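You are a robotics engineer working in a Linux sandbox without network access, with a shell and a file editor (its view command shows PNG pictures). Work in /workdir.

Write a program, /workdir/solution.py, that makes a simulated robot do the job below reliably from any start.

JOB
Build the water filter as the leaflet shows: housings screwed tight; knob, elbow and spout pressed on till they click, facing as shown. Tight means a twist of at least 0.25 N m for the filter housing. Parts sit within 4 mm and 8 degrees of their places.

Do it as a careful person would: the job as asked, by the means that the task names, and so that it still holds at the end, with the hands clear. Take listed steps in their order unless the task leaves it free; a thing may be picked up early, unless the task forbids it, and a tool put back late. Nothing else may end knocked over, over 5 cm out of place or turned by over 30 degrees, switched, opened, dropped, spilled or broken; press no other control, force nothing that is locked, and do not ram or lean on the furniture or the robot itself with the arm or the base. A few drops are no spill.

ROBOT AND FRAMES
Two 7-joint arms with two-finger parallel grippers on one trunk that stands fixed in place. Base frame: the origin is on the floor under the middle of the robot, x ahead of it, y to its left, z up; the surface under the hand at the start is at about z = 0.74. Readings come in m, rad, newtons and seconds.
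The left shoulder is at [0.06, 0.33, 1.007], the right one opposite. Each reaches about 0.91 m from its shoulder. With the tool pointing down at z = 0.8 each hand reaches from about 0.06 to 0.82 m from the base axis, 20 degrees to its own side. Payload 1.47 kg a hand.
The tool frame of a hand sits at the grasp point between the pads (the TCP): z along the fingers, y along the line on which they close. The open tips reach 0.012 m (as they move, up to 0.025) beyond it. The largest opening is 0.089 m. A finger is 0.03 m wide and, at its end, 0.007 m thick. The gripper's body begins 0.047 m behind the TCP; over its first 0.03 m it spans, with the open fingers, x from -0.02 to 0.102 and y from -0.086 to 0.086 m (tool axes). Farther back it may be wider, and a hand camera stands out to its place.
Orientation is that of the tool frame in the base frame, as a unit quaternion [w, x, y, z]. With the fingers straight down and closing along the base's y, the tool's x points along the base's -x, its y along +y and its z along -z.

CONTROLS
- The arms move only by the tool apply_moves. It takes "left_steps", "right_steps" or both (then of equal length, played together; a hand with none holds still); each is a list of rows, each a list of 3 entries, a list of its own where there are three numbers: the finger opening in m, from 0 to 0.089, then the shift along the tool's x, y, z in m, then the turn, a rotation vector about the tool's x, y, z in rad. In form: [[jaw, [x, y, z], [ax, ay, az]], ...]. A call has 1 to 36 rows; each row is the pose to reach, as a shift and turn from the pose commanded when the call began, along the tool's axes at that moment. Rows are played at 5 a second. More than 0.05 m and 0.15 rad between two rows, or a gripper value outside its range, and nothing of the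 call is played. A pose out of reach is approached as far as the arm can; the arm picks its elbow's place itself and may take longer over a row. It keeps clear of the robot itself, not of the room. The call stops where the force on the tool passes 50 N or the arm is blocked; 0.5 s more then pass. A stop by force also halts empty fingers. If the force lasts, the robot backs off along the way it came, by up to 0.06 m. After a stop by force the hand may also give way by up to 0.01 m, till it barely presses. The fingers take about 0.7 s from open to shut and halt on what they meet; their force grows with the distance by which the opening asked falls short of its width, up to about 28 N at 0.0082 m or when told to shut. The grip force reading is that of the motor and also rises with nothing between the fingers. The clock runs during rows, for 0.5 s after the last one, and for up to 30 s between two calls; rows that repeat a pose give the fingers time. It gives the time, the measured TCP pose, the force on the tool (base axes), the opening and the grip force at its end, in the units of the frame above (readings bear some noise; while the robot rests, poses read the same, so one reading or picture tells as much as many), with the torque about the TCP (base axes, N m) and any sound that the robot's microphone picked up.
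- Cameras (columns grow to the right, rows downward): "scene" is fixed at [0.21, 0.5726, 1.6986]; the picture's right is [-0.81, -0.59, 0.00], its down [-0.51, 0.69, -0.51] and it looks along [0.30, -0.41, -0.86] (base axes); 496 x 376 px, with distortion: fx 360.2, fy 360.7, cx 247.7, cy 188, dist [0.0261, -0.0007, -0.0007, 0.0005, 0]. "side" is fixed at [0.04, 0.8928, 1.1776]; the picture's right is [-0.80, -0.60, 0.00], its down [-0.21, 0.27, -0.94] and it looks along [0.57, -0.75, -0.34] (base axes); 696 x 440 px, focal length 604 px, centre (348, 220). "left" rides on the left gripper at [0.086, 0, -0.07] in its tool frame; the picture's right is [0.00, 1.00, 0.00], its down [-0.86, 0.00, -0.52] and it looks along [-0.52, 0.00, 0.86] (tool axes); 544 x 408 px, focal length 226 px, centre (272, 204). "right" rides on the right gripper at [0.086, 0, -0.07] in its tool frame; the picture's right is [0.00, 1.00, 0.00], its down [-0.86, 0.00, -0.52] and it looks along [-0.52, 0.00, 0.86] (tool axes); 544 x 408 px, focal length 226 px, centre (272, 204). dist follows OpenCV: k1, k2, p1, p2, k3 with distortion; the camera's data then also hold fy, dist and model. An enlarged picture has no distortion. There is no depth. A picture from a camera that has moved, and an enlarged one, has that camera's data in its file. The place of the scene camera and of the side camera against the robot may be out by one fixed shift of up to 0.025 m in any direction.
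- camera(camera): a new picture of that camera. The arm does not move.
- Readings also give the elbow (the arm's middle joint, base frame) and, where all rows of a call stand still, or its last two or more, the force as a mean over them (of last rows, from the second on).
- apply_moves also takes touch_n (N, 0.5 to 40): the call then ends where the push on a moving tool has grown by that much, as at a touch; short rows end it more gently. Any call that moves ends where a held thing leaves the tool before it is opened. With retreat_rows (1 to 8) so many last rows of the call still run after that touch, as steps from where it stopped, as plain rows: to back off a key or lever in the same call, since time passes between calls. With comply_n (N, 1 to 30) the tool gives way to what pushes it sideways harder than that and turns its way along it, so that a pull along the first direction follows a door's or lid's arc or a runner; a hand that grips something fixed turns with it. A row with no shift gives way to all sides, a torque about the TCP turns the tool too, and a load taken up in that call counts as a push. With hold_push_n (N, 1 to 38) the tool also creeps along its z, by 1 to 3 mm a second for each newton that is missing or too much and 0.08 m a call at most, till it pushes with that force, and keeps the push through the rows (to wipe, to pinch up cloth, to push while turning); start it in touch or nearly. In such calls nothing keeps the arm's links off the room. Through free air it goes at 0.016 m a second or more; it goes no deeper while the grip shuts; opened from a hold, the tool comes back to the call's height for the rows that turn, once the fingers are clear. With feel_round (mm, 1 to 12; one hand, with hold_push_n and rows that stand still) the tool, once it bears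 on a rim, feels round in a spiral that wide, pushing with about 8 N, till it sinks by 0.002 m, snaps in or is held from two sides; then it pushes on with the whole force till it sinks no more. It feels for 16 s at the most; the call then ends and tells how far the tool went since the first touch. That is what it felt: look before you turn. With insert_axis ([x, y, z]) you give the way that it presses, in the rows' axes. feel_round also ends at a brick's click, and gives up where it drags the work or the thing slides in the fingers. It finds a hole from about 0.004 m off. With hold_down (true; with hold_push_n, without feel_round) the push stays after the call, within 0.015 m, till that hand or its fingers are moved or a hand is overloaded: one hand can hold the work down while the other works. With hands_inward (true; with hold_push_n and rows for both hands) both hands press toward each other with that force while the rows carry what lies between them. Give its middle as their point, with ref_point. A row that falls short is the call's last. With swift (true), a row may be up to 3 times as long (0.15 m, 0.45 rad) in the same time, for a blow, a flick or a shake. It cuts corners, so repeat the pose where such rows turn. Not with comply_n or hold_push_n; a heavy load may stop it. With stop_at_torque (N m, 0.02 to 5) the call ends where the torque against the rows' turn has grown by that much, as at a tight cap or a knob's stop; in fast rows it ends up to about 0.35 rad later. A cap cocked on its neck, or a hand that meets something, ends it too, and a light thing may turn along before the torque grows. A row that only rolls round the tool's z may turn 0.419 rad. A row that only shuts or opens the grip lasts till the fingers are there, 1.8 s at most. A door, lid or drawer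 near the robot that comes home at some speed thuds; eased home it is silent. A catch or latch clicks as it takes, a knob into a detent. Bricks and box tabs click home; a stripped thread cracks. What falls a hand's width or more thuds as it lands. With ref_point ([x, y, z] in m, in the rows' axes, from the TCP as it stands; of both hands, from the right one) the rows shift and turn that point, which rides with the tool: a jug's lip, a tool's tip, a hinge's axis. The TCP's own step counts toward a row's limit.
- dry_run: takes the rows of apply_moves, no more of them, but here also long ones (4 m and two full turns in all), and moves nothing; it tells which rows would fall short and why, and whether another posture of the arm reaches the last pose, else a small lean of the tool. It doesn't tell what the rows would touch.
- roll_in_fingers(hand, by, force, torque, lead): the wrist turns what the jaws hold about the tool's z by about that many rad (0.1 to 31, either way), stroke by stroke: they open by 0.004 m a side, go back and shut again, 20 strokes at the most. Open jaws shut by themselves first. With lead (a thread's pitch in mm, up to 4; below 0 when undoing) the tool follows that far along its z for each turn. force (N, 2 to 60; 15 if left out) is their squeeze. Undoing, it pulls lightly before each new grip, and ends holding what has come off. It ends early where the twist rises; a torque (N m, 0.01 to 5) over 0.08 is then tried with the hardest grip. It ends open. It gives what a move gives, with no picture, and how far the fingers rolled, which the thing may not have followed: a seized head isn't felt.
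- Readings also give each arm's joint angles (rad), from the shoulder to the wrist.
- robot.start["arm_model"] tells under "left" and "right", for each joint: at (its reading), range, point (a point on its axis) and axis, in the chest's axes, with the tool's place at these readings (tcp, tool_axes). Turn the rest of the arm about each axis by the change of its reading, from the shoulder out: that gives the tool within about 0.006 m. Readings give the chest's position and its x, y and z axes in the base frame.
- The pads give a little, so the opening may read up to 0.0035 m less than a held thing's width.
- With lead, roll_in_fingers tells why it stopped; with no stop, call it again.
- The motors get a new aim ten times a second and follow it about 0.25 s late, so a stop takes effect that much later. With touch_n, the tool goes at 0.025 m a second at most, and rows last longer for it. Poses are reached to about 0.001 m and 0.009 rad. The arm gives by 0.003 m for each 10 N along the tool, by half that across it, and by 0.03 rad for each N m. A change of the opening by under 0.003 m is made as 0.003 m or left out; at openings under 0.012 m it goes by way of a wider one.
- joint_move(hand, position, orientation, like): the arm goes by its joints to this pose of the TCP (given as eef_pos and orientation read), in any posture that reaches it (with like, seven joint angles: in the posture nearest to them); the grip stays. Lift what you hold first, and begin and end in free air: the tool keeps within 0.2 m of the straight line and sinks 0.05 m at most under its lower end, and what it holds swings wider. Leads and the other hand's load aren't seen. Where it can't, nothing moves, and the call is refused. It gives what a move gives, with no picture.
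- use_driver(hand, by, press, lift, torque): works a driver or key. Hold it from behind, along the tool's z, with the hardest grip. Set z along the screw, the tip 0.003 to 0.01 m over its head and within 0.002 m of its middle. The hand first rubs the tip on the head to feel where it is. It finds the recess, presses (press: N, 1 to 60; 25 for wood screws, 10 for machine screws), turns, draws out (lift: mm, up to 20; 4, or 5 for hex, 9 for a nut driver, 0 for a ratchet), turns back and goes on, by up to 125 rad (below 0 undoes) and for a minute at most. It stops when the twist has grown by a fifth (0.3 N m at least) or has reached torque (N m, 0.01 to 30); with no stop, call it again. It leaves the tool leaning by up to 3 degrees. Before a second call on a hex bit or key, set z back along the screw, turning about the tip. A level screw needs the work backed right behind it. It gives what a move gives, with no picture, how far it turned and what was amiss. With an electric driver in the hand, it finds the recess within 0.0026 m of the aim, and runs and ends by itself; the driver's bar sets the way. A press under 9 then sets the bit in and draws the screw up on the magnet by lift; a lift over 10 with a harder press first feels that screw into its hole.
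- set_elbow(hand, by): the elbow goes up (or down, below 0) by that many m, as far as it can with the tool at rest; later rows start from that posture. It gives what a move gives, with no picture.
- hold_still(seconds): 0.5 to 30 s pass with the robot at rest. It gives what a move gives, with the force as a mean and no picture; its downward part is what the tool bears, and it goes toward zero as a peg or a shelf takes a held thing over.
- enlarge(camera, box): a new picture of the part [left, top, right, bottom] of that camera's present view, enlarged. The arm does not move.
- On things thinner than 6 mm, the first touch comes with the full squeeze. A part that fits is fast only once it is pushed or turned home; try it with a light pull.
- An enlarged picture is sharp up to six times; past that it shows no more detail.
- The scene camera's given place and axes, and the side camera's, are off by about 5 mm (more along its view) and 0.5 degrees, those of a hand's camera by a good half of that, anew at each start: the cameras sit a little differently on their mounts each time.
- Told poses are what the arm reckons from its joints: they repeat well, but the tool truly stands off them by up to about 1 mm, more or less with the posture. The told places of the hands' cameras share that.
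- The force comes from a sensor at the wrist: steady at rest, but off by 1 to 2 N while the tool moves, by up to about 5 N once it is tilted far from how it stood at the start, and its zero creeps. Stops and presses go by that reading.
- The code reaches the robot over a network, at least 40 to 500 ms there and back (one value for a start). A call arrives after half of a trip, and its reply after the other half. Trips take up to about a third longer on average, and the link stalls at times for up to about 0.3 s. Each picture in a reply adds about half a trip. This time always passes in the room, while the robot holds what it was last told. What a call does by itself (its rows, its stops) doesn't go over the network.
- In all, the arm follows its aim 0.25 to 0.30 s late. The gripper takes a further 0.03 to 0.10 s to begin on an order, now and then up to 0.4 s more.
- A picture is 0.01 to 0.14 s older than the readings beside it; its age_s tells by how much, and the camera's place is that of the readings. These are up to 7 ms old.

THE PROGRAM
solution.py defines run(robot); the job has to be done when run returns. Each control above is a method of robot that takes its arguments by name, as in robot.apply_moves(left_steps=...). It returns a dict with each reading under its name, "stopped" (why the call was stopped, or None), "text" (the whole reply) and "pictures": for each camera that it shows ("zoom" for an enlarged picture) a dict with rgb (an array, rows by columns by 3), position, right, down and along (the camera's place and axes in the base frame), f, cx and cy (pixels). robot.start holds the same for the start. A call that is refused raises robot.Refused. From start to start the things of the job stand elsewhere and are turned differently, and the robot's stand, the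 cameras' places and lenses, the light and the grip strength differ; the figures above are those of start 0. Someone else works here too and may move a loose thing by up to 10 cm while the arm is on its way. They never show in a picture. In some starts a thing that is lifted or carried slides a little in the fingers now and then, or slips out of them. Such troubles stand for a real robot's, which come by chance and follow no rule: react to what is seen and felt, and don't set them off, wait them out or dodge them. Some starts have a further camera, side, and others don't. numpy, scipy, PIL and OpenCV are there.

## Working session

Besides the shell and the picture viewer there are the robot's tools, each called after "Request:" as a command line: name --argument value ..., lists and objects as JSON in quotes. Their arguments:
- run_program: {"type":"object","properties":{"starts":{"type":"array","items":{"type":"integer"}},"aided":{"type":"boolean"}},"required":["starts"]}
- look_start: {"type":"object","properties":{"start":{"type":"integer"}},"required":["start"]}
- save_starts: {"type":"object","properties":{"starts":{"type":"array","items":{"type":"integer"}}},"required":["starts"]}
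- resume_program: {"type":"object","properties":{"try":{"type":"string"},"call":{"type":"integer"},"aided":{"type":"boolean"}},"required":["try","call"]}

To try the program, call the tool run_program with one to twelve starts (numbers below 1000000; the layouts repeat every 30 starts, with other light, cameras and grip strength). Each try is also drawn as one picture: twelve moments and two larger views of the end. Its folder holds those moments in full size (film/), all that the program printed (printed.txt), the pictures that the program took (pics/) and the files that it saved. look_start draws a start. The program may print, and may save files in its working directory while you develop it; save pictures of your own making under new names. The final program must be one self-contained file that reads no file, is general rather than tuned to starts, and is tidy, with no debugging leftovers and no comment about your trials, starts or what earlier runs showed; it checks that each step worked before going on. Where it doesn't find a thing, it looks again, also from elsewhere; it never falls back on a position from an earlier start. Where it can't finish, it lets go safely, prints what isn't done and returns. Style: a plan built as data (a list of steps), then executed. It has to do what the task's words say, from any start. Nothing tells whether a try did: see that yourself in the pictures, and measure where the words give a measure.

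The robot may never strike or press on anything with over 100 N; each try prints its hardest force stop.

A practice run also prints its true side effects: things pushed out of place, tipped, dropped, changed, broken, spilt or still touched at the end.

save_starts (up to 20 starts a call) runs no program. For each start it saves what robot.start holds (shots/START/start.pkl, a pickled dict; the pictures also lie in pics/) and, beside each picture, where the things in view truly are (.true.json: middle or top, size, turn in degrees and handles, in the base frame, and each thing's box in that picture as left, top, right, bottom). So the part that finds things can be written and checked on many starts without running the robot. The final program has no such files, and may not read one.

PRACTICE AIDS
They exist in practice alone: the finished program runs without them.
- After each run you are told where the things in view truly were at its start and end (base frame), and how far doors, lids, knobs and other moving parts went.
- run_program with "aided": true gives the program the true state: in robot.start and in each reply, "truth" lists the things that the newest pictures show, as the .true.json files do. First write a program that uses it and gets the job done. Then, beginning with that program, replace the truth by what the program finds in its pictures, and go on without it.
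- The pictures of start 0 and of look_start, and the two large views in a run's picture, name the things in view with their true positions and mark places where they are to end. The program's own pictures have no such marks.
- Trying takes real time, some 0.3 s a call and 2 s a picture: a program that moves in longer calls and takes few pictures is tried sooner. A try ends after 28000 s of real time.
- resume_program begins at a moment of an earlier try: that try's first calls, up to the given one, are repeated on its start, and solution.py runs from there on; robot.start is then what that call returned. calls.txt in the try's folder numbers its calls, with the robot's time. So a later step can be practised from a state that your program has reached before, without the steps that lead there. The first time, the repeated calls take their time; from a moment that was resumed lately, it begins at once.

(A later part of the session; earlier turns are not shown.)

```bash
cd /workdir; cat src/70_handling*
```

```text
# ---------------------------------------------------------------- looking, taking and putting

SURVEY = [(0.50, 0.03, -0.08), (0.62, 0.16, 0.05), (0.52, 0.32, -0.1), (0.68, 0.47, 0.02), (0.52, 0.52, -0.03)]
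SECOND_SURVEY = [(0.40, 0.10, 0.03), (0.74, 0.18, -0.05), (0.42, 0.42, 0.06), (0.76, 0.40, -0.12)]
NEAR_SURVEY = [(-0.04, 0.04, -0.08), (0.03, 0.0, 0.06), (0.0, -0.05, -0.02)]
HOVER, SPOUT_WEIGHT = 0.025, 0.75


def hover_over(thing, T):
    return drawn_back(T, np.clip(thing.cloud[:, 2].max() + 0.045 - T[2, 3], 0.07, 0.1))


class Worker:
    """The two hands and what they know of the table."""

    def __init__(self, robot):
        self.scene, self.lost = Scene(), []
        self.hands = [Hand(robot, "left"), Hand(robot, "right")]

    # -- getting about

    def hand_at(self, thing):
        return min(self.hands, key=lambda hand: distance(hand.pose, thing.pose))

    def make_way(self, hand):
        """Park the other hand, and this one too if its arm has twisted."""
        for other in self.hands:
            if other is not hand or (hand.twisted(0.8) and not hand.held):
                self.park(other)

    def travel(self, hand, goal, jaw=None):
        """Go to a pose through free air."""
        self.make_way(hand)
        self.fly(hand, goal, jaw)

    def fly(self, hand, goal, jaw=None):
        poses = Room(self.scene, [hand.held]).path(hand, goal, max(jaw or 0, hand.opening))
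        hand.jaw = jaw or hand.jaw
        stopped = hand.play(poses)
        self.check_hold(hand)
        if stopped:
            raise Trouble(f"the {hand.side} hand was stopped on its way")

    def park(self, hand):
        if distance(hand.pose, hand.home) > 0.01:
            self.fly(hand, hand.home)
        if hand.twisted(0.3) or distance(hand.pose, hand.home) > 0.01:
            hand.raise_elbow()

    def miss(self, thing, why):
        """Note that a thing has to be looked for, and give up this try."""
        thing.built_in = False
        self.lost.append(thing)
        raise Trouble(f"the {thing.kind.name} {why}")

    def check_hold(self, hand):
        if hand.held and hand.opening < 2.5 * MM:
            thing, hand.held = hand.held, None
            hand.set_jaw(0.02)
            self.miss(thing, "slipped out of the fingers")

    # -- looking

    def overview(self, hand, places, height=0.41):
        views = []
        for x, y, ahead in places:
            self.travel(hand, hand.viewpoint(np.array([x, y * hand.sign, TABLE]), height, 90 * DEG, ahead * X), WIDEST)
            views.append(hand.wide_view())
        return views

    def calibrate(self, hand, base):
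        """Find how the hand's camera sits; gives the base's pose as this hand sees it."""
        middle, views = carry(base.pose, (-0.03, -0.02, DECK * MM)), []
        for turned, aside in ((50, -0.06 * X), (150, 0.05 * hand.sign * Y), (250, -0.06 * X + 0.1 * hand.sign * Y)):
            self.travel(hand, hand.viewpoint(middle, 0.26, turned * DEG, aside), 0.056)
            hand.play([hand.aim])
            views.append(hand.picture((108, 24, 436, 270)))
        self.travel(hand, hand.viewpoint(np.array([0.5, 0.35 * hand.sign, TABLE]), 0.3, 180 * DEG), 0.056)
        seen, support = calibrate(hand, base.pose, views, hand.picture((172, 215, 372, 365)))
        if support < CLEAR:
            raise Trouble(f"the {hand.side} camera does not show the base clearly")
        return frame((*seen[:2, 3], TABLE), Z, seen[:3, 0])

    def survey(self):
        """Find everything on the table, and how the cameras sit on the hands."""
        self.scene, views = Scene(), []
        for hand in self.hands:
            views += self.overview(hand, SURVEY)
            hand.wood = wood_tone(views[-len(SURVEY):])
        base = Thing(BASE, np.eye(4))
        if self.scene.search([base], views, rests=[shift(z=TABLE)], yaws=FACING):
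            raise Trouble("the base was not found")
        left, right = self.hands
        base.pose = self.calibrate(right, base)
        left.correct_by(pose((base.pose - self.calibrate(left, base))[:3, 3]))
        for hand in self.hands:
            if self.scene.take_stock(views):
                views += self.overview(hand, SECOND_SURVEY, 0.33)
        self.scene.take_stock(views)
        self.scene.note_clutter(views)

    def look_down_on(self, hand, thing, aside=(0, 0, 0)):
        top, room = np.array([*thing.middle[:2], thing.cloud[:, 2].max()]), Room(self.scene)
        for height, turned in product((0.19, 0.23, 0.28), (110, 180, 250)):
            T = hand.viewpoint(top, height, turned * DEG, aside)
            if min(room.hand_gaps(T, hand.opening).values()) > NEAR and hand.strain(T) < 4:
                break
        self.travel(hand, T)
        hand.play([hand.aim])
        return hand.view_of(thing.cloud, 0.02)

    def review(self, point, lost=()):
        """Look round a point, and farther till the lost things are found; notes whatever has moved."""
        x, y, _ = point
        hands = sorted(self.hands, key=lambda hand: -hand.sign * y)
        near = [(x + dx, abs(y) + dy, ahead) for dx, dy, ahead in NEAR_SURVEY]
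        views = []
        for hand, places, height in [(hands[0], near, 0.33), *product(hands, [SURVEY], [0.41]),
                                     *product(hands, [SECOND_SURVEY], [0.33])]:
            views += self.overview(hand, places, height)
            wanted = list(dict.fromkeys([*lost, *self.scene.doubtful(views)]))
            lost = [thing for thing in self.scene.search_closely(wanted, views) if thing in lost]
            if not lost:
                return
        self.scene.things = [thing for thing in self.scene.things if thing not in lost]
        raise Trouble(f"the {lost[0].kind.name} was not found")

    def sight_base(self):
        """See by its outline whether the base has been pushed; if it has gone far, look for everything again."""
        base = self.scene.every(BASE)[0]
        hand = self.hand_at(base)
        self.travel(hand, hand.viewpoint(base.middle, 0.3, 200 * DEG), WIDEST)
        hand.play([hand.aim])
        T, support = locate(OUTLINE, base.pose, [hand.view_of(base.cloud, 0.02)], (8, 8, 0, 0, 0, 2.5),
                            self.scene.screens([base]))
        if support < GOOD:
            views = [view for hand in self.hands for view in self.overview(hand, SURVEY)]
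            finds = self.scene.candidates(BASE, self.scene.colours_in(views), views, 5, self.scene.things,
                                          [shift(z=TABLE)], FACING)
            best = max((locate(OUTLINE, find.pose, views, (8, 8, 0, 0, 0, 2.5)) for find in finds), key=lambda one: one[1])
            if best[1] > SURE and distance(best[0], base.pose) > 7 * MM:
                self.scene.move_base(best[0])
                self.review(base.middle)
        elif np.abs(carry(T, BASE.cloud) - base.cloud).max() > 1.5 * MM:
            self.scene.move_base(T)

    def sight(self, thing, views, span):
        """Correct a resting thing's pose from close pictures; gives how well it was seen."""
        screens = self.scene.screens([thing])
        spin = 0 if thing.kind.round and abs(thing.pose[2, 2]) > 0.99 else 8
        T, support = locate(thing.kind, thing.pose, views, (span, span, 0, 0, 0, spin), screens)
        leaning_in_bush = thing.kind is SPOUT and T[2, 2] > 0.99
        if leaning_in_bush:
            T, support = fit(SPOUT, T, views, (2, 2, 0, 2, 2, 4), (3, 2, 1.2, 0.7), screens, pose(T[:3, 3]))
        score = support * np.sqrt(colour_fit(thing.kind, T, views, screens))
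        if score > SEEN:
            thing.pose = frame(T[:3, 3], Z, T[:3, 0]) if leaning_in_bush else T
        return score

    def sight_held(self, hand, view):
        """Correct the pose in which the hand holds its thing; gives whether it was seen.

        A ring may droop, and other things may have slid down between the pads, before or after
        they were turned over. As one picture hardly tells depth, these need a clearly better fit.
        """
        kind, T = hand.held.kind, view.tool @ hand.hold
        pads = view.tool @ shift(z=tip_reach(hand.opening) - (3 if kind is RING else 10) * MM)
        sway, spin = 3 if kind is RING else 1, 0.7 if kind.round else 3

        def drooped():
            rough = locate(kind, T, [view], (4, 0, 0, 16, 12, 0), pivot=pads)[0]
            return fit(kind, rough, [view], (3, sway, 0, 5, 5, 0), pivot=pads)

        def slid(way, swing=10):
            track = frame(pads[:3, 3], way, np.cross(pads[:3, 1], way))
            rough = locate(kind, pose(0.01 * unit(way)) @ T, [view], (0, 0, 11, 0, swing, 0), pivot=track)[0]
            return fit(kind, rough, [view], (0, sway, 3, 0.7, 0.3 * swing, spin), pivot=track)

        once_down = -T[:3, :3] @ hand.held.haunts[0][2, :3]
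        ways = [-Z] if once_down[2] < -0.9 else [-Z, once_down, once_down - Z]
        shifted = drooped() if kind is RING else max(map(slid, ways), key=lambda one: one[1])
        free = fit(kind, shifted[0], [view], (3, sway, 3, 0.7, 3, spin), pivot=pads)
        if kind is SPOUT:
            fits = [(slid(-Z, 0), 0), (free, 0.25)]
        else:
            still = fit(kind, T, [view], (3, sway, 0, 0.7, 3, spin), (3, 2, 1.2, 0.7), pivot=pads)
            fits = [(still, 0), (shifted, 0.08), (free, 0.14)]
        (T, support), _ = max(fits, key=lambda one: one[0][1] - one[1])
        if support > CLEAR:
            hand.hold, hand.held.pose = inverse(view.tool) @ T, T
        return support > CLEAR

    # -- taking and putting

    def rehearse(self, move):
        """Whether the arm can follow a move from where it stands; if not, the poses at fault are shunned."""
        hand, grip, goal = move.hand, move.thing.pose @ move.hold, move.target.pose @ move.hold
        self.make_way(hand)
        stop = hand.first_miss([hover_over(move.thing, grip), grip, raised(grip, 0.07),
                                raised(goal, move.target.depth + HOVER), goal])
        if stop is not None:
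            hand.shunned += [grip] if stop < 3 else [goal] if stop > 3 else [grip, goal]
        return stop is None

    def shun(self, grip):
        for hand in self.hands:
            hand.shunned.append(grip)

    def take(self, move):
        hand, thing = move.hand, move.thing
        thing.haunts = [thing.pose, raised(move.target.pose, -move.target.short)]
        views = [self.look_down_on(hand, thing)] if thing.kind is SPOUT else []
        self.travel(hand, hover_over(thing, thing.pose @ move.hold), move.grip.opening)
        hand.play([hand.aim])
        views.append(hand.view_of(thing.cloud, 0.02))
        score = self.sight(thing, views, 6)
        if score < PLAIN and self.scene.reconsider(thing, views, score):
            raise Trouble(f"the {thing.kind.name} lies another way than it seemed")
        if score < SEEN:
            thing.mirages.append(thing.middle)
            self.miss(thing, "is not where it was")
        grip = thing.pose @ move.hold
        hand.go(hover_over(thing, grip))
        if hand.go(drawn_back(grip, 4 * MM), 0.02, touch_n=6):
            self.shun(grip)
            self.miss(thing, "was in the fingers' way")
        hand.go_exactly(grip, touch_n=6)
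        if thing.kind is RING and thing.pose[2, 3] < self.scene.floor(thing.middle) + 2 * MM:
            hand.go(raised(grip, -3 * MM), 0.001, touch_n=3)
        hand.free_force = hand.force
        hand.set_jaw(0)
        least, most = (3 * MM, 12 * MM) if thing.kind is RING else move.grip.width + np.array([-3.5, 2]) * MM
        if not least < hand.opening < most:
            hand.set_jaw(move.grip.opening)
            self.shun(grip)
            self.miss(thing, "did not come between the fingers")
        hand.hold = inverse(hand.pose) @ thing.pose
        hand.hold[1, 3] = inverse(move.hold)[1, 3]
        hand.held, hand.grip, thing.haunts[0] = thing, move.grip, thing.pose
        self.lift(hand)

    def lift(self, hand):
        """Lift what has been gripped; if it sticks, or its stand comes up too, put it back."""
        thing, grip = hand.held, hand.aim
        stuck = hand.go(raised(grip, 0.035), 0.005, rest=3 * (thing.kind is SPOUT), touch_n=10)
        self.check_hold(hand)
        if stuck or (thing.kind is SPOUT and -hand.push()[2] > 2 * SPOUT_WEIGHT):
            hand.go(grip, 0.003, touch_n=4 + 10 * bool(stuck))
            self.let_go(hand)
            self.miss(thing, "does not come free")
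        thing.fast = False

    def line_up(self, hand, target):
        """Hover over the target and look at it and at the held thing; gives the target's pose as seen."""
        thing, mate = hand.held, target.mate
        self.travel(hand, raised(target.pose @ inverse(hand.hold), target.depth + HOVER))
        hand.play([hand.aim])
        self.check_hold(hand)
        points = np.vstack([thing.cloud, carry(target.pose, thing.kind.cloud)])
        view = hand.view_of(points[points[:, 2] < hand.pose[2, 3] + 0.02], 0.02)
        if not self.sight_held(hand, view):
            raise Trouble(f"the {thing.kind.name} has turned in the fingers")
        if mate is None or mate.kind is BASE:
            return target.pose
        T, support = locate(mate.kind, mate.pose, [view], (3, 3, 0, 0, 0, 0), self.scene.screens([mate]))
        if support < SEEN:
            self.miss(mate, "is not in its place")
        return pose(0.6 * (T - mate.pose)[:3, 3]) @ target.pose

    def lower(self, hand, T, depth):
        """Lower the held thing till it bears; gives whether it is in its place.

        If it bears on a rim, it gets a gentle push, and then the hand feels round for the way in.
        """
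        def on_rim():
            self.check_hold(hand)
            return touched and depth and hand.pose[2, 3] - T[2, 3] > min(depth / 2, 5 * MM)

        hand.go_exactly(raised(T, depth + HOVER))
        hand.clicked, hand.free_force = False, hand.force
        touched = (hand.go(raised(T, depth + 5 * MM), 0.005, rest=3, touch_n=4)
                   or hand.go(raised(T, -10 * MM), 0.0015, touch_n=3))
        if on_rim():
            hand.go(raised(T, -10 * MM), 0.001, touch_n=7)
        if on_rim():
            hand.play([hand.aim] * 2, hold_push_n=8, feel_round=4, insert_axis=(-hand.aim[2, :3]).tolist())
        for _ in range(4):
            if np.linalg.norm(hand.push()[:2]) > 3:
                hand.give_way()
        self.check_hold(hand)
        return touched and hand.pose[2, 3] - T[2, 3] < max(depth - 3 * MM, 4 * MM if depth else 12 * MM)

    def settle_in(self, hand, aimed, depth):
        """Lower the held thing to the pose that aimed() gives; gives whether it went in.

        Further tries go a little along the line of sight, where the camera errs most.
        """
        for along in (0, 3.5 * MM, -3.5 * MM):
            T = aimed() @ inverse(hand.hold)
            sight = unit(T[:3, :3] @ CAMERA_MOUNT[:3, 3] * (1, 1, 0))
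            if self.lower(hand, pose(along * sight) @ T, depth):
                return True
            hand.go(raised(hand.aim, depth + HOVER), 0.006)
        return False

    def put(self, hand, target):
        """Bring the held thing to rest at the target, still in the fingers."""
        if not self.settle_in(hand, lambda: self.line_up(hand, target), target.depth):
            raise Trouble(f"the {hand.held.kind.name} does not go in")

    def withdraw(self, hand, thing):
        """Take the hand away from a thing, slowly while the fingers are beside it."""
        clear = drawn_back(hand.aim, 0.035)
        hand.play(hand.between(hand.aim, clear, 0.005) + hand.between(clear, hover_over(thing, hand.aim), 0.015))

    def let_go(self, hand, lands=None):
        thing, hand.held = hand.held, None
        hand.set_jaw(hand.grip.loose)
        thing.pose = thing.pose if lands is None else lands
        self.withdraw(hand, thing)

    def put_back(self, hand):
        """Set the held thing down where it was taken from; it is let go only once it bears on something."""
        thing, place = hand.held, hand.held.haunts[0]
        depth = 16 * MM if not thing.kind.round and place[2, 2] > 0.99 else 0
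        if hand.twisted(1.2):
            self.park(hand)
        self.travel(hand, raised(place @ inverse(hand.hold), depth + HOVER))
        if not (depth and self.settle_in(hand, lambda: place, depth)
                or hand.go(raised(place @ inverse(hand.hold), -0.05), 0.002, touch_n=3)):
            raise Trouble(f"the {thing.kind.name} cannot be set down")
        self.check_hold(hand)
        self.let_go(hand)
        self.lost.append(thing)

    def free_hands(self):
        for hand in sorted(self.hands, key=lambda hand: hand.pose[2, 3]):
            if hand.aim[2, 3] < 0.85 or (hand.held and hand.aim[2, 3] < 0.9):
                hand.go(raised(hand.aim, min(0.9 - hand.aim[2, 3], 0.08)), 0.02)
            if hand.held:
                self.put_back(hand)

    def recover(self):
        """Get the hands free, and find what went astray in the last try."""
        self.free_hands()
        lost, self.lost = self.lost, []
        if lost:
            self.review(lost[0].middle, lost)
```

```bash
cd /workdir; cat src/80_steps*; cat exp/dbg.py; cat tools/build.sh tools/sub.py
```

```text
# ---------------------------------------------------------------- making the parts fast

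PRESS_LIMIT = 32
TIGHT, THREAD_LEAD = 0.35, 4


def lay_in(worker, hand, seat):
    worker.let_go(hand, seat)


def best_ring_pose(views, screens, seat):
    """Fit a ring that lies at the foot of its neck, or has caught on the rim with one side up."""
    def tried(T, spread):
        T, support = fit(RING, T, views, spread, (3, 2, 1.2, 0.7), screens)
        return T, support * np.sqrt(colour_fit(RING, T, views, screens))

    caught = [seat @ turn(Z, yaw) @ shift(aside * MM, 0, height * MM) @ turn(Y, tilt * DEG) @ pose(-RING.centre)
              for yaw in EVERY_YAW for tilt, aside, height in ((14, 0, 10), (22, 2, 12.5))]
    return max([tried(seat, (1.5, 1.5, 0, 0, 0, 0))] + [tried(T, (1.5, 1.5, 1, 5, 5, 0)) for T in caught],
               key=lambda one: one[1])


def ring_on_neck(worker, hand, ring, seat):
    """See how a ring lies on its neck; unless it is plainly down, it is also looked at from the side."""
    views, screens = [hand.view_of(carry(seat, RING.cloud), 0.015)], worker.scene.screens([ring])
    ring.pose, score = best_ring_pose(views, screens, seat)
    if score < 0.7 or not ring.sits_at(seat):
        views.append(worker.look_down_on(hand, Thing(RING, seat), 0.1 * hand.sign * Y - 0.05 * X))
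        ring.pose, score = best_ring_pose(views, screens, seat)
    if score < 0.55:
        worker.miss(ring, "is not on its neck")


def stroke_down(worker, ring, seat, clear):
    """Stroke a caught ring's high side outward and down, with the fingertips clear (m) of the neck's axis."""
    outward, room = unit(-ring.pose[:3, 2] * (1, 1, 0)), Room(worker.scene, [ring])

    def tips_at(quarter, radius, height):
        place = seat[:3, 3] + (radius + (PAD_HALF, 7 * MM)[quarter % 2]) * outward + (height + tip_reach(0)) * Z
        return tool_pose(place, heading(outward) + quarter * np.pi / 2)

    hand, quarter = min(product(worker.hands, range(4)),
                        key=lambda way: way[0].strain(tips_at(way[1], clear, 0.02)) + 0.5 * (way[1] % 2)
                        + room.crowding(tips_at(way[1], clear, 0.02), 0) + 2 * distance(way[0].pose, seat))
    hand.set_jaw(0)
    worker.travel(hand, tips_at(quarter, 0.012, 0.045))
    hand.go_exactly(tips_at(quarter, 0.012, 0.028))
    hand.go(tips_at(quarter, clear, 0.016), 0.002, touch_n=5)
    hand.go(tips_at(quarter, clear, hand.aim[2, 3] - tip_reach(0) - seat[2, 3]), 0.0015, rest=2)
    hand.go(tips_at(quarter, clear, 0.005), 0.002, touch_n=8)
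    hand.go(tips_at(quarter, clear, 0.07), 0.015)
    return hand


def settle_ring(worker, hand, ring, seat):
    for clear in (24.5, 25.5, 24, 26):
        ring_on_neck(worker, hand, ring, seat)
        if ring.sits_at(seat):
            return
        hand = stroke_down(worker, ring, seat, clear * MM)
    raise Trouble("the sealing ring stays caught on the rim")


def press(hand, give):
    """Push straight down, harder and harder, till it clicks or the tool has sunk by give (m).

    The tool yields to sideways forces, which would cock the part.
    """
    top = hand.pose[2, 3]
    while not hand.clicked and hand.push()[2] < PRESS_LIMIT and top - hand.pose[2, 3] < give:
        if top - hand.aim[2, 3] > give + 0.015 or hand.give_way(1.2 * MM):
            break
    hand.go(hand.pose, 0.005)
    return hand.clicked


def press_with_fingertips(worker, thing):
    """Press on a part's top; gives whether it clicked."""
    top = carry(thing.pose, (0, 0, thing.kind.height + tip_reach(0)))
    room = Room(worker.scene)
    hand, T = min(product(worker.hands, (tool_pose(top, yaw * DEG) for yaw in YAWS)),
                  key=lambda way: way[0].strain(way[1]) + room.crowding(raised(way[1], 0.004), 0))
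    hand.set_jaw(0)
    worker.travel(hand, raised(T, HOVER))
    hand.go_exactly(raised(T, 0.008))
    hand.clicked, hand.free_force = False, hand.force
    hand.go(raised(T, -0.006), 0.0015, touch_n=3)
    press(hand, 0.005)
    worker.withdraw(hand, thing)
    return hand.clicked


def click_in(worker, hand, seat):
    """Press a part home in the grip; one that slides in the fingers first is pressed on its top.

    The spout, which has no such top, stays in the fingers unless it clicks.
    """
    thing = hand.held
    if not press(hand, 0.008 if thing.kind is SPOUT else 0.006) and thing.kind is SPOUT:
        raise Trouble("the spout did not click")
    worker.let_go(hand, seat)
    if not hand.clicked:
        check_seat(worker, thing, seat)
        if thing.kind is SPOUT or not press_with_fingertips(worker, thing):
            worker.miss(thing, "did not click")
    thing.fast = True


def screw_on(worker, hand, seat):
    """Turn a housing down its thread till it is tight; one that binds early is turned back."""
    thing, hand.held = hand.held, None
    hand.set_jaw(hand.grip.loose)
    hand.go_exactly(frame((*thing.pose[:2, 3], hand.pose[2, 3]), -Z, hand.pose[:3, 0]))
    rolled, tight = 0.0, False
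    for _ in range(5):
        if not tight:
            more, tight = hand.roll(11, TIGHT, THREAD_LEAD)
            rolled += more
    if tight and rolled > 10:
        thing.pose = seat
    elif tight:
        hand.roll(-rolled - 1, 2 * TIGHT, -THREAD_LEAD)
    hand.set_jaw(hand.grip.loose)
    worker.withdraw(hand, thing)
    if thing.pose is not seat:
        worker.miss(thing, "did not take its thread")
    for inside in worker.scene.things:
        inside.fast |= distance(inside.pose, raised(seat, 0.03)) < 0.04 and inside.built_in or inside is thing


# ---------------------------------------------------------------- the plan

Step = namedtuple("Step", "words kind mate seat short depth fix")


def on_deck(at, height=0.0):
    return shift(at[0] * MM, at[1] * MM, (DECK + height) * MM)


STAGES = list(zip(("left", "middle", "right"), NECKS, CARTRIDGES.values()))

# seat: where the part ends, on its mate. short: how far above the seat (mm) it first comes
# to rest in the fingers. depth: how far (mm) it has gone into or over its mate by then.
PLAN = [
    *(Step(f"ring round the {side} neck", RING, BASE, on_deck(at), 18.5, 0, lay_in)
      for side, at, _ in STAGES),
    *(Step(f"{cartridge.name} into the {side} neck", cartridge, BASE, on_deck(at), 0, 17, lay_in)
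      for side, at, cartridge in STAGES),
    *(Step(f"plug into the {cartridge.name}", PLUG, cartridge, shift(z=66 * MM), 0, 8, lay_in)
      for _, _, cartridge in STAGES),
    *(Step(f"housing screwed onto the {side} neck", HOUSING, BASE, on_deck(at, 4), 11, 69, screw_on)
      for side, at, _ in STAGES),
    Step("knob pressed onto the valve", KNOB, BASE, on_deck(VALVE, 4.5), 1.3, 11, click_in),
    Step("elbow pressed into the inlet", ELBOW, BASE, on_deck(INLET, 2), 1.3, 16, click_in),
    Step("cup into its seat", CUP, BASE, on_deck(CUP_SEAT), 0, 5, lay_in),
    Step("grate onto the cup", GRATE, CUP, shift(z=15 * MM), 0, 5, lay_in),
    Step("spout pressed into the outlet", SPOUT, BASE, on_deck(OUTLET, 17), 1.3, 16, click_in),
]
TRIES, PLANS = 7, 8


def fetch(worker, step, loose, target):
    """Bring one of the loose parts to the target; gives the last move, with the part still held."""
    for plans_left in reversed(range(PLANS)):
        route = min((find_route(worker.hands, thing, target, worker.scene) for thing in loose), key=route_cost)
        for move in route:
            if plans_left and not worker.rehearse(move):
                break
            worker.take(move)
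            worker.put(move.hand, move.target)
            if move is route[-1]:
                return move
            worker.let_go(move.hand, move.target.pose)
        if not route:
            break
    raise Trouble(f"no hand can take the {step.kind.name} there")


def check_seat(worker, thing, seat):
    """A click or a tight thread shows that a round part is home; the others are looked at."""
    hand = worker.hand_at(thing)
    if thing.kind is RING:
        settle_ring(worker, hand, thing, seat)
    elif not (thing.fast and thing.kind.round):
        views = [hand.view_of(thing.cloud, 0.02)] + ([worker.look_down_on(hand, thing)] if thing.kind is SPOUT else [])
        if worker.sight(thing, views, 5) < SEEN or not thing.sits_at(seat):
            worker.miss(thing, "does not sit in its place")


def build_in(worker, step):
    """Fetch a part, fit it and check that it sits in its place; gives the part."""
    worker.recover()
    if step.mate is BASE:
        worker.sight_base()
    scene = worker.scene
    mate = scene.every(step.mate)[0]
    seat = mate.pose @ step.seat
    if all(thing.built_in for thing in scene.every(step.kind)):
        worker.review(seat[:3, 3], [Thing(step.kind, seat)])
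    loose = [thing for thing in scene.every(step.kind) if not thing.built_in]
    thing = min(loose, key=lambda thing: distance(thing.pose, seat))
    on_neck = step.kind is RING and np.linalg.norm(thing.middle - seat[:3, 3] - 0.008 * Z) < 0.009
    if on_neck or (thing.sits_at(seat) and (thing.fast or step.fix is lay_in)):
        worker.look_down_on(worker.hand_at(thing), thing)
    else:
        move = fetch(worker, step, loose, Target(raised(seat, step.short * MM), step.kind.round, mate,
                                                 step.short * MM, step.depth * MM, step.fix is screw_on))
        thing, seat = move.thing, raised(move.target.pose, -step.short * MM)
        step.fix(worker, move.hand, seat)
    check_seat(worker, thing, seat)
    thing.built_in = True
    return thing


def attempt(words, action, *arguments):
    """Do something that may fail; gives its result, or says why it failed and gives None."""
    try:
        return action(*arguments) or True
    except Exception as trouble:
        print(f"{words}: {trouble}")
        return None


def run(robot):
    worker, parts = Worker(robot), {}
    tries = dict.fromkeys((step.words for step in PLAN), TRIES)

    def undone():
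        return [step for step in PLAN if not (parts.get(step.words) and parts[step.words].built_in)]

    if any(attempt("survey", worker.survey) for _ in range(3)):
        while undone() and tries[undone()[0].words]:
            step = undone()[0]
            tries[step.words] -= 1
            parts[step.words] = attempt(step.words, build_in, worker, step)
            if not undone():
                attempt("last look", worker.review, parts[step.words].middle)
    attempt("letting go", worker.free_hands)
    for hand in worker.hands:
        attempt("hands clear", worker.park, hand)
    print(f"Not done from this step on: {undone()[0].words}." if undone() else "The water filter is built.")


# ---- development hooks
import pickle, time, glob, os, traceback
np.set_printoptions(precision=4, suppress=True, linewidth=250)
_views = []; _log = open('log.txt', 'w'); _state = dict(calls=0, t=0, truth=None, known={})
def log(*a): print('[%d %.0fs]' % (_state['calls'], _state['t']), *a, file=_log, flush=True)
_print = print
def print(*a, **k):
    if 'file' not in k: log('PRINT', *a)
    _print(*a, **k)
def mm(v): return (np.asarray(v)*1000).round(1)
_oldpic = Hand.picture
def _pic(self, box):
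    v = _oldpic(self, box)
    _views.append(None); v.number = len(_views)
    w = _state.get('worker')
    pickle.dump(dict(side=self.side, opening=v.opening, lens=self.lens_error, offset=self.offset, wood=self.wood, truth=_state['truth'], call=_state['calls'],
        held=self.held and self.held.kind.name, hold=self.hold, things=w and [(t.kind.name, t.pose, t.built_in) for t in w.scene.things],
        pic=dict(rgb=(v.rgb*255).round().astype('u1'), position=v.told[:3,3], right=v.told[:3,0], down=v.told[:3,1], along=v.told[:3,2], f=v.focal, cx=v.principal[0]+.5, cy=v.principal[1]+.5)), open('v%03d.pkl' % v.number, 'wb'))
    return v
Hand.picture = _pic
_oldread = Hand.read
def _read(self, reply):
    r = _oldread(self, reply)
    if reply is not self.robot.start:
        _state['calls'] += 1; _state['text'] = reply['text']
        _state['t'] = reply.get('time', _state['t'])
        if reply.get('truth'): _state['truth'] = reply['truth']
        if self.side + '_eef_pos' in reply:
            extra = [l for l in reply['text'].split('\n')[1:] if any(k in l for k in ('reach', 'sound', 'heard', 'click', 'felt', 'feel', 'rolled', 'thud', 'since'))]
            st = str(reply['stopped'] or '').replace('the force on the tool changed by as much as was asked', 'TOUCH')[:90]
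            log('  .', self.side[0], self.pose[:3,3], 'w%.1f' % (self.opening*1000), 'F', self.force.round(1), 'J3 %.1f J7 %.1f' % (self.joints[2], self.joints[6]), st, *[e[:170] for e in extra])
    return r
Hand.read = _read
def _wrap(cls, name, show):
    old = getattr(cls, name)
    def new(self, *a, **k):
        return show(old, self, *a, **k)
    setattr(cls, name, new)
_oldlocate = locate
def locate(kind, T, views, spans, screens=(), pivot=None):
    R, s = _oldlocate(kind, T, views, spans, screens, pivot)
    if len(views) <= 2 and _state.get('surveyed'):
        log('locate v%d' % views[0].number, kind.name, 'HELD' if pivot is not None else '', 'sup %.2f col %.2f' % (s, colour_fit(kind, R, views, screens)), 'moved', mm(carry(R, kind.centre)-carry(T, kind.centre)), (T[:3,:3]@rotation_vector(T, R)/DEG).round(1), _truth(kind, R))
    return R, s
def _truth(kind, T):
    c = carry(T, kind.centre); ts = [t for t in _state['truth'] or [] if t['name'] == kind.name]
    if not ts: return ''
    t = min(ts, key=lambda t: np.linalg.norm(t['centre']-c)); return 'TRUTH-est %s tilt %s yaw %s' % (mm(t['centre']-c), t['tilt'], t['yaw'])
def _held(old, self, hand, view):
    b = hand.hold; s = old(self, hand, view); c = hand.held.kind.centre
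    log('held v%d' % view.number, hand.held.kind.name, s, 'moved', mm(carry(hand.hold, c)-carry(b, c)), (b[:3,:3]@rotation_vector(b, hand.hold)/DEG).round(1), _truth(hand.held.kind, hand.held.pose)); return s
_wrap(Worker, 'sight_held', _held)
def _cal(old, self, hand, base):
    s = old(self, hand, base); L = hand.lens_error
    log('calibrated', hand.side, s[:3,3], mm(L[:3,3]), mm(rotation_vector(np.eye(4), L))); return s
_wrap(Worker, 'calibrate', _cal)
def _survey(old, self):
    r = old(self); _state['surveyed'] = True; log('SCENE', [(t.kind.name[:8], t.middle.round(3).tolist()) for t in self.scene.things]); return r
_wrap(Worker, 'survey', _survey)
def _lower(old, self, hand, T, depth):
    r = old(self, hand, T, depth); log('LOWERED', hand.held.kind.name, bool(r), mm(hand.pose[:3,3]-T[:3,3])); return r
_wrap(Worker, 'lower', _lower)
def describe(m):
    if not m: return 'none'
    h=m.hold; P=m.thing.pose@h; G=m.target.pose@h
    f=lambda T:'yaw%d lean%d'%(heading(-T[:3,0])/DEG,angle_between(T[:3,2],-Z)/DEG)
    return '%s %s c%.1f g%.1f w%.0f p%d [%s>%s] to %s'%(m.thing.kind.name,m.hand.side[0],m.cost,m.grip.cost,m.grip.width*1000,m.grip.pitch,f(P),f(G),m.target.pose[:3,3].round(3))
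def _take(old, self, move):
    log('TAKE', move.thing.middle.round(3), describe(move)); return old(self, move)
_wrap(Worker, 'take', _take)
def _init(old, self, robot):
    _state['worker'] = self; _print(os.getcwd()); old(self, robot)
_wrap(Worker, '__init__', _init)
def _claim(old, self, wanted, finds):
    r = old(self, wanted, finds)
    log('claim', ' | '.join('%s %.2f %s z%.1f' % (f.kind.name[:9], f.score, carry(f.pose, f.kind.centre).round(3), f.pose[2,2]) for f in sorted(finds, key=lambda f: -f.score) if f.score > 0.25), 'LEFT', [t.kind.name for t in r]); return r
_wrap(Scene, 'claim', _claim)

def _play(old, self, poses, **k):
    r = old(self, poses, **k)
    if poses and not r and 'hold_push_n' not in k and distance(self.pose, poses[-1]) > 0.004 and np.linalg.norm(self.force) < 6: log('SHORT', mm(poses[-1][:3,3]-self.pose[:3,3]), np.round(self.joints,2))
    return r
_wrap(Hand, 'play', _play)

def attempt(words, action, *arguments):
    try:
        r = action(*arguments) or True
        log('DONE', words); return r
    except Exception as trouble:
        if not isinstance(trouble, Trouble): log('EXC', traceback.format_exc()[-900:])
        print(f"{words[:24]}: {str(trouble)[:70]}")
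_oldring = ring_on_neck
def ring_on_neck(worker, hand, ring, seat):
    _oldring(worker, hand, ring, seat); log('RING v%d' % len(_views), 'tilt %.0f' % (angle_between(ring.pose[:3,2], Z)/DEG), mm(ring.middle-seat[:3,3]), _truth(RING, ring.pose))
def _sight(old, self, thing, views, span):
    r = old(self, thing, views, span)
    if not thing.kind.round: log('SIGHT', thing.kind.name, r, thing.pose[:3,3], 'yaw %.1f' % (heading(thing.pose[:3,0])/DEG))
    return r
_wrap(Worker, 'sight', _sight)
def _mb(old, self, T):
    b = self.every(BASE)[0].pose; log('BASE moved', mm(T[:3,3]-b[:3,3]), (rotation_vector(b, T)/DEG).round(2)); return old(self, T)
_wrap(Scene, 'move_base', _mb)
def _doubt(old, self, views):
    r = old(self, views); log('doubtful v%d' % views[-1].number, [(t.kind.name, t.middle.round(3).tolist()) for t in r]); return r
_wrap(Scene, 'doubtful', _doubt)
def _miss(old, self, stops):
    r = old(self, stops)
    if r is not None: log('DRYMISS', self.side, r, stops[r][:3,3], stops[r][:3,2])
    return r
_wrap(Hand, 'first_miss', _miss)
#!/bin/bash
# usage: build.sh [extra files...]  -> solution.py
cd /workdir; cat src/*.py "$@" > solution.py; python3 -m py_compile solution.py && rm -rf __pycache__
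def sub(f,a,b):
    import glob
    f=glob.glob('/workdir/src/%s*'%f)[0] if f[0].isdigit() else f
    s=open(f).read(); assert s.count(a)==1,(f,a,s.count(a)); open(f,'w').write(s.replace(a,b))
def between(f,a,b,new):
    import glob
    f=glob.glob('/workdir/src/%s*'%f)[0] if f[0].isdigit() else f
    s=open(f).read(); i=s.index(a); j=s.index(b,i) if b else len(s); open(f,'w').write(s[:i]+new+s[j:])
```

```bash
cd /workdir; cat tools/lib.py tools/top.py; ls /tmp/*.py | head -40; grep -l "end plug slipped" runs/0*/log.txt
```

```text
import sys, os, glob, pickle, time, json
os.environ['OMP_NUM_THREADS']='1'; os.environ['OPENBLAS_NUM_THREADS']='1'
src=''.join(open(f).read() for f in sorted(glob.glob('/workdir/src/*.py')))
exec(compile(src,'src','exec'))
np.set_printoptions(precision=4, suppress=True, linewidth=200)
class FakeRobot:
    def __init__(s,n): s.start=pickle.load(open(f'/workdir/shots/{n%30}/start.pkl','rb'))
def load_view(path,hands):
    d=pickle.load(open(path,'rb')); h=hands[d['side']]; h.opening=d['opening']
    v=View(h,d['pic']); v.saved=d; return v
def load_run(dirn,n):
    r=FakeRobot(n); hands={s:Hand(r,s) for s in ('left','right')}
    return hands,[load_view(f,hands) for f in sorted(glob.glob(dirn+'/v*.pkl'))]
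def survey_dir(n): return '/workdir/runs/%s_start%d'%('011' if n==0 else '012',n)
def bgr(v): return cv2.cvtColor((v.rgb*255).astype('u1'),cv2.COLOR_RGB2BGR)
def draw(v,things,scale=1,img=None,col=(0,255,0),screens=()):
    if img is None: img=cv2.resize(bgr(v),None,fx=scale,fy=scale,interpolation=cv2.INTER_CUBIC)
    for kind,T in things:
        m=v.visible_edges(T,kind,screens)
        for p in m.pixels: cv2.circle(img,(int(round(((p[0]+.5)*scale-.5)*16)),int(round(((p[1]+.5)*scale-.5)*16))),int(16*0.8),col,-1,cv2.LINE_AA,4)
    return img
def montage(imgs,cols,path,scale=1):
    h=max(i.shape[0] for i in imgs); w=max(i.shape[1] for i in imgs); rows=(len(imgs)+cols-1)//cols
    out=np.zeros((rows*h,cols*w,3),'u1')
    for k,i in enumerate(imgs): out[k//cols*h:k//cols*h+i.shape[0],k%cols*w:k%cols*w+i.shape[1]]=i
    cv2.imwrite(path,cv2.resize(out,None,fx=scale,fy=scale,interpolation=cv2.INTER_AREA))
KINDS={k.name:k for k in [BASE,RING,PLUG,HOUSING,KNOB,ELBOW,CUP,GRATE,SPOUT,RACK,STAND,LEAFLET,*CARTRIDGES.values()]}
def load_scene(n):
    d={}
    for f in glob.glob('/workdir/exp/scenes*.pkl'): d.update(pickle.load(open(f,'rb')))
    S=Scene(); S.things=[Thing(KINDS[k],T) for k,T in d[n]]; r=FakeRobot(n)
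    return S,[Hand(r,s) for s in ('left','right')]
def describe(m):
    if not m: return 'none'
    h=m.hold; G=m.target.pose@h
    f=lambda T:'yaw%d lean%d'%(heading(-T[:3,0])/DEG,angle_between(T[:3,2],-Z)/DEG)
    return '%s c%.1f w%.0f p%d>%s z%.1f %s'%(m.hand.side[0],m.cost,m.grip.width*1000,m.grip.pitch,f(G),m.target.pose[2,2],m.target.pose[:2,3].round(2))
def restore(v,hands):
    """scene and hand state as they were when the view was taken"""
    d=v.saved; h=hands[d['side']]; h.lens_error=d['lens']; h.offset=d.get('offset',np.eye(4)); h.wood=d['wood']
    S=Scene()
    for t in d['things']:
        if t[0] in KINDS: S.things.append(Thing(KINDS[t[0]],t[1])); S.things[-1].built_in=len(t)>2 and t[2]
    for h_ in S.every(HOUSING):
        for t in S.things: t.fast|=bool(h_.built_in and t.built_in and np.linalg.norm((t.middle-h_.middle)[:2])<0.01)
    return S
__name__='x'; exec(open('/workdir/tools/plantest.py').read()); exec(open('/workdir/tools/why.py').read().split('import re')[1])
def topview(S,c,half=0.13,W=520,extra=()):
    im=np.full((W,W,3),255,'u1'); f=lambda p:np.stack([W/2-(p[:,1]-c[1])*W/2/half,W/2-(p[:,0]-c[0])*W/2/half],1).astype(np.int32)
    items=[(carry(T@s.pose,s.surface(0.002)),t) for t in S.things for T,s in t.placed_solids()]
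    for p,t in sorted(items,key=lambda x:x[0][:,2].max()):
        h=p[:,2].max()-TABLE; col=cv2.applyColorMap(np.uint8([[min(255,h/0.12*255)]]),cv2.COLORMAP_JET)[0,0].tolist()
        hull=cv2.convexHull(f(p)); cv2.fillConvexPoly(im,hull,col); cv2.polylines(im,[hull],True,(0,0,0))
    for k in np.arange(-.2,.2,.02): cv2.line(im,(int(W/2+k*W/2/half),0),(int(W/2+k*W/2/half),6),(0,0,0))
    return im
def built(S,k):
    for step in PLAN[:k]:
        t=[t for t in S.every(step.kind) if not t.built_in][0]; t.pose=S.every(step.mate)[0].pose@step.seat; t.built_in=True
/tmp/a.py
/tmp/e.py
/tmp/m.py
/tmp/mont.py
/tmp/t.py
/tmp/t2.py
/tmp/t3.py
/tmp/t4.py
/tmp/t5.py
/tmp/top.py
runs/019_start11/log.txt
runs/019_start12/log.txt
runs/020_start30/log.txt
```

```bash
cd /workdir; cat tools/plantest.py tools/drops.py; sed -n 1,60p /tmp/t4.py; for r in 019_start11 019_start12 020_start30; do echo == $r; grep -n -E "end plug slipped|PRINT|claim.*plug|TAKE.*plug" runs/$r/log.txt | cut -c1-230 | head -14; done
```

```text
# plantest.py run:start ...  plans the whole job on the surveyed scene
exec(open('/workdir/tools/lib.py').read())
import re
def first_scene(run,n):
    hands={s:Hand(FakeRobot(n),s) for s in ('left','right')}
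    k=int(re.search(r'locate v(\d+)',open(f'/workdir/runs/{run}_start{n}/log.txt').read())[1])
    v=load_view(f'/workdir/runs/{run}_start{n}/v{k:03d}.pkl',hands); S=restore(v,hands)
    if int(run)<20:
        for t in S.every(SPOUT): t.pose=t.pose@shift(z=3*MM)
    return S,list(hands.values())
def target_of(S,step):
    mate=S.every(step.mate)[0]
    return Target(raised(mate.pose @ step.seat, step.short * MM), step.kind.round, mate, step.short*MM, step.depth * MM, step.fix is screw_on)
if __name__=='__main__':
  for a in sys.argv[1:]:
    run,n=a.split(':'); S,hands=first_scene(run,int(n)); t00=time.time(); moves=0; out=[]
    for step in PLAN:
        t0=time.time(); loose=[t for t in S.every(step.kind) if not t.built_in]
        if not loose: out.append('missing '+step.words); continue
        target=target_of(S,step)
        route=min((find_route(hands,t,target,S) for t in loose),key=route_cost); moves+=len(route)
        if not route or len(route)>2 or max(m.cost for m in route)>9 or time.time()-t0>12: out.append('%s %.0fs: '%(step.words[:8]+step.words[-11:-5],time.time()-t0)+(' ; '.join(map(describe,route)) or 'NONE'))
        t=route[0].thing if route else loose[0]
        t.pose=target.mate.pose@step.seat; t.built_in=True
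    print('==',a,moves,'moves %.0fs'%(time.time()-t00),*out,sep='\n   ' if out else ' ',flush=True)
# drops.py seed count : random resting poses near the base / anywhere, is there a route?
__name__='x'; exec(open('/workdir/tools/top.py').read())
rng=np.random.default_rng(int(sys.argv[1]))
scenes=[('019',n) for n in range(10,20)]
for _ in range(int(sys.argv[2])):
    run,n=scenes[rng.integers(len(scenes))]; S,H=first_scene(run,n); k=int(rng.integers(len(PLAN))); step=PLAN[k]
    try: built(S,k); t=[t for t in S.every(step.kind) if not t.built_in][0]
    except Exception: continue
    seat=target_of(S,step).pose; a=t.middle
    for _ in range(200):
        s=rng.choice([0,1,rng.random()]); p=a+(seat[:3,3]-a)*s+np.append(rng.normal(0,0.05,2),0)
        ri=rng.integers(len(t.kind.rests)); t.pose=shift(p[0],p[1],S.floor(p))@turn(Z,rng.random()*6.28)@t.kind.rests[ri]
        if p[0]>0.25 and all(max(overlap(t,o),overlap(o,t))<0.8*MM for o in S.things if o is not t) and len({S.floor(q) for q in t.middle+0.008*around(np.arange(4)*1.57)})==1: break
    t0=time.time(); r=find_route(H,t,target_of(S,step),S)
    gap=sorted((min(s.depth(carry(inverse(T@s.pose),t.cloud)).min() for T,s in o.placed_solids()),o.kind.name) for o in S.things if o is not t)[:2]
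    print('OK  ' if r else 'NONE',n,k,t.kind.name,'rest',ri,t.middle.round(3).tolist(),'%.0fs'%(time.time()-t0),[(g[1][:6],round(g[0]*1000)) for g in gap],[describe(m)[:22] for m in r],flush=True)
    if not r: pickle.dump((run,n,k,t.pose),open('/tmp/drop_%s_%d_%d.pkl'%(sys.argv[1],n,k),'wb'))
exec(open('/workdir/tools/lib.py').read())
import re
def mk(lo,hi,r,stub):
    return Kind("end plug", [Tube(7, stub, 8, bevel=0.1, edges="foot sides"), Tube(r, lo, hi, colour="green", bevel=0.0)],[UPRIGHT])
vars={'old':PLUG,'a':mk(9.1,16.9,14.9,0.8),'b':mk(8.7,17.3,14.8,0.6),'c':mk(9.1,16.9,15.1,0.8)}
res={k:[] for k in vars}
for n in (10,11,12,13,14,15,16,17,18,19,30,34):
    hands={s:Hand(FakeRobot(n),s) for s in ('left','right')}
    L=open(f'runs/020_start{n}/log.txt').read()
    for k in re.findall(r'TAKE[^\n]*end plug[^\n]*\n(?:[^\n]*  \. [^\n]*\n)*[^\n]*locate v(\d+) end plug',L):
        v=load_view(f'runs/020_start{n}/v{int(k):03d}.pkl',hands); S=restore(v,hands)
        ts=[t for t in v.saved['truth'] if t['name']=='end plug']
        t=min(ts,key=lambda t:np.linalg.norm(v.project(np.array(t['centre']))-v.size/2)); c=np.array(t['centre'])
        for name,K in vars.items():
            up=locate(K,shift(c[0],c[1],TABLE),[v],(6,6,0,0,0,0)); dn=locate(K,shift(c[0],c[1],TABLE+.018)@UPSIDE_DOWN,[v],(6,6,0,0,0,0))
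            fz=fit(K,up[0],[v],(3,3,5,0,0,0))
            res[name].append((t['tilt'],up[1],dn[1],np.linalg.norm((up[0][:2,3]-c[:2]))*1000,(fz[0][2,3]-TABLE)*1000,fz[1]))
for name,r in res.items():
    r=np.array(r); u=r[r[:,0]<10]; print(name,len(u),'upright: mean',u.mean(0)[1:].round(2),'min up',u[:,1].min().round(2),'max(dn-up)',(u[:,2]-u[:,1]).max().round(2),'z sd',u[:,4].std().round(1),' flipped:',r[r[:,0]>10][:,1:].round(2))
== 019_start11
40:[51 90s] claim blue cart 0.86 [0.519 0.366 0.777] z1.0 | end plug 0.84 [0.382 0.45  0.749] z1.0 | black car 0.83 [0.668 0.47  0.777] z1.0 | drip grat 0.81 [0.809 0.447 0.747] z1.0 | end plug 0.80 [0.742 0.35  0.749] z1.0 | tap 
106:[105 200s] PRINT ring round the right nec: the sealing ring slipped out of the fingers
128:[126 237s] PRINT ring round the right nec: the sealing ring slipped out of the fingers
230:[212 385s] TAKE [0.393 0.24  0.749] end plug l c0.4 g0.0 w30 p0 [yaw59 lean0>yaw60 lean0] to [0.59  0.219 0.838]
252:[229 411s] TAKE [0.382 0.45  0.749] end plug l c0.8 g0.0 w30 p0 [yaw89 lean0>yaw60 lean0] to [0.59  0.134 0.838]
264:[240 429s] PRINT plug into the black cart: the end plug slipped out of the fingers
269:[246 436s] claim end plug 0.80 [0.419 0.397 0.749] z1.0 | end plug 0.75 [0.419 0.396 0.749] z1.0 | end plug 0.33 [0.737 0.347 0.751] z0.7 | end plug 0.28 [0.736 0.343 0.751] z0.8 LEFT []
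270:[246 436s] TAKE [0.419 0.397 0.749] end plug l c0.7 g0.0 w30 p0 [yaw89 lean0>yaw60 lean0] to [0.59  0.134 0.838]
295:[266 470s] TAKE [0.742 0.35  0.749] end plug l c0.9 g0.0 w30 p10 [yaw-149 lean9>yaw-179 lean9] to [0.59  0.049 0.838]
378:[336 692s] PRINT housing screwed onto the: the filter housing is not where it was
585:[516 1211s] PRINT elbow pressed into the i: the right hand cannot reach its place
653:[579 1294s] PRINT elbow pressed into the i: the inlet elbow did not click
674:[597 1322s] PRINT elbow pressed into the i: the inlet elbow has turned in the fingers
721:[651 1441s] PRINT elbow pressed into the i: the inlet elbow was not found
== 019_start12
36:[47 78s] claim black car 0.88 [0.374 0.395 0.777] z1.0 | tap knob 0.86 [ 0.491 -0.492  0.75 ] z1.0 | drip grat 0.81 [0.642 0.279 0.747] z1.0 | inlet elb 0.78 [ 0.702 -0.458  0.748] z0.0 | end plug 0.78 [0.548 0.314 0.749] z1.0 
157:[148 277s] PRINT black cartridge into the: the black cartridge slipped out of the fingers
216:[199 390s] TAKE [0.548 0.314 0.749] end plug l c0.5 g0.0 w30 p0 [yaw75 lean0>yaw44 lean0] to [0.59  0.07  0.838]
242:[220 424s] TAKE [0.524 0.389 0.749] end plug l c0.8 g0.0 w30 p0 [yaw75 lean0>yaw44 lean0] to [ 0.59  -0.015  0.838]
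254:[231 442s] PRINT plug into the black cart: the end plug slipped out of the fingers
259:[237 447s] claim end plug 0.78 [0.449 0.233 0.749] z-1.0 | end plug 0.69 [0.449 0.233 0.749] z-1.0 LEFT []
260:[237 447s] TAKE [0.843 0.153 0.749] end plug l c3.3 g0.0 w30 p30 [yaw165 lean29>yaw-150 lean29] to [ 0.59  -0.015  0.838]
286:[258 485s] PRINT plug into the blue cartr: no hand can take the end plug there
287:[258 485s] PRINT plug into the blue cartr: no hand can take the end plug there
288:[258 485s] PRINT plug into the blue cartr: no hand can take the end plug there
289:[258 485s] PRINT plug into the blue cartr: no hand can take the end plug there
290:[258 485s] PRINT plug into the blue cartr: no hand can take the end plug there
291:[258 485s] PRINT plug into the blue cartr: no hand can take the end plug there
292:[258 485s] PRINT plug into the blue cartr: no hand can take the end plug there
== 020_start30
39:[50 87s] claim end plug 0.88 [0.752 0.372 0.749] z1.0 | tap knob 0.85 [ 0.766 -0.243  0.75 ] z1.0 | blue cart 0.82 [0.561 0.388 0.777] z1.0 | end plug 0.79 [0.43  0.315 0.749] z1.0 | end plug 0.78 [0.431 0.17  0.749] z1.0 | bla
254:[241 462s] TAKE [0.431 0.17  0.749] end plug l c0.4 g0.0 w30 p0 [yaw45 lean0>yaw60 lean0] to [0.59  0.17  0.838]
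278:[260 492s] TAKE [0.43  0.315 0.749] end plug l c0.6 g0.0 w30 p0 [yaw75 lean0>yaw45 lean0] to [0.59  0.085 0.838]
300:[277 519s] TAKE [0.752 0.372 0.749] end plug l c1.1 g0.0 w30 p10 [yaw-149 lean9>yaw-179 lean9] to [0.591 0.    0.838]
313:[289 540s] PRINT plug into the blue cartr: the end plug slipped out of the fingers
318:[295 548s] claim end plug 0.79 [0.747 0.321 0.741] z1.0 | end plug 0.73 [0.746 0.322 0.749] z1.0 LEFT []
319:[295 548s] TAKE [0.747 0.321 0.741] end plug l c1.2 g0.0 w30 p0 [yaw165 lean3>yaw45 lean0] to [0.591 0.    0.838]
648:[565 1319s] PRINT cup into its seat: the drip cup does not go in
720:[623 1457s] PRINT cup into its seat: the drip cup does not go in
852:[733 1677s] PRINT The water filter is built.
```

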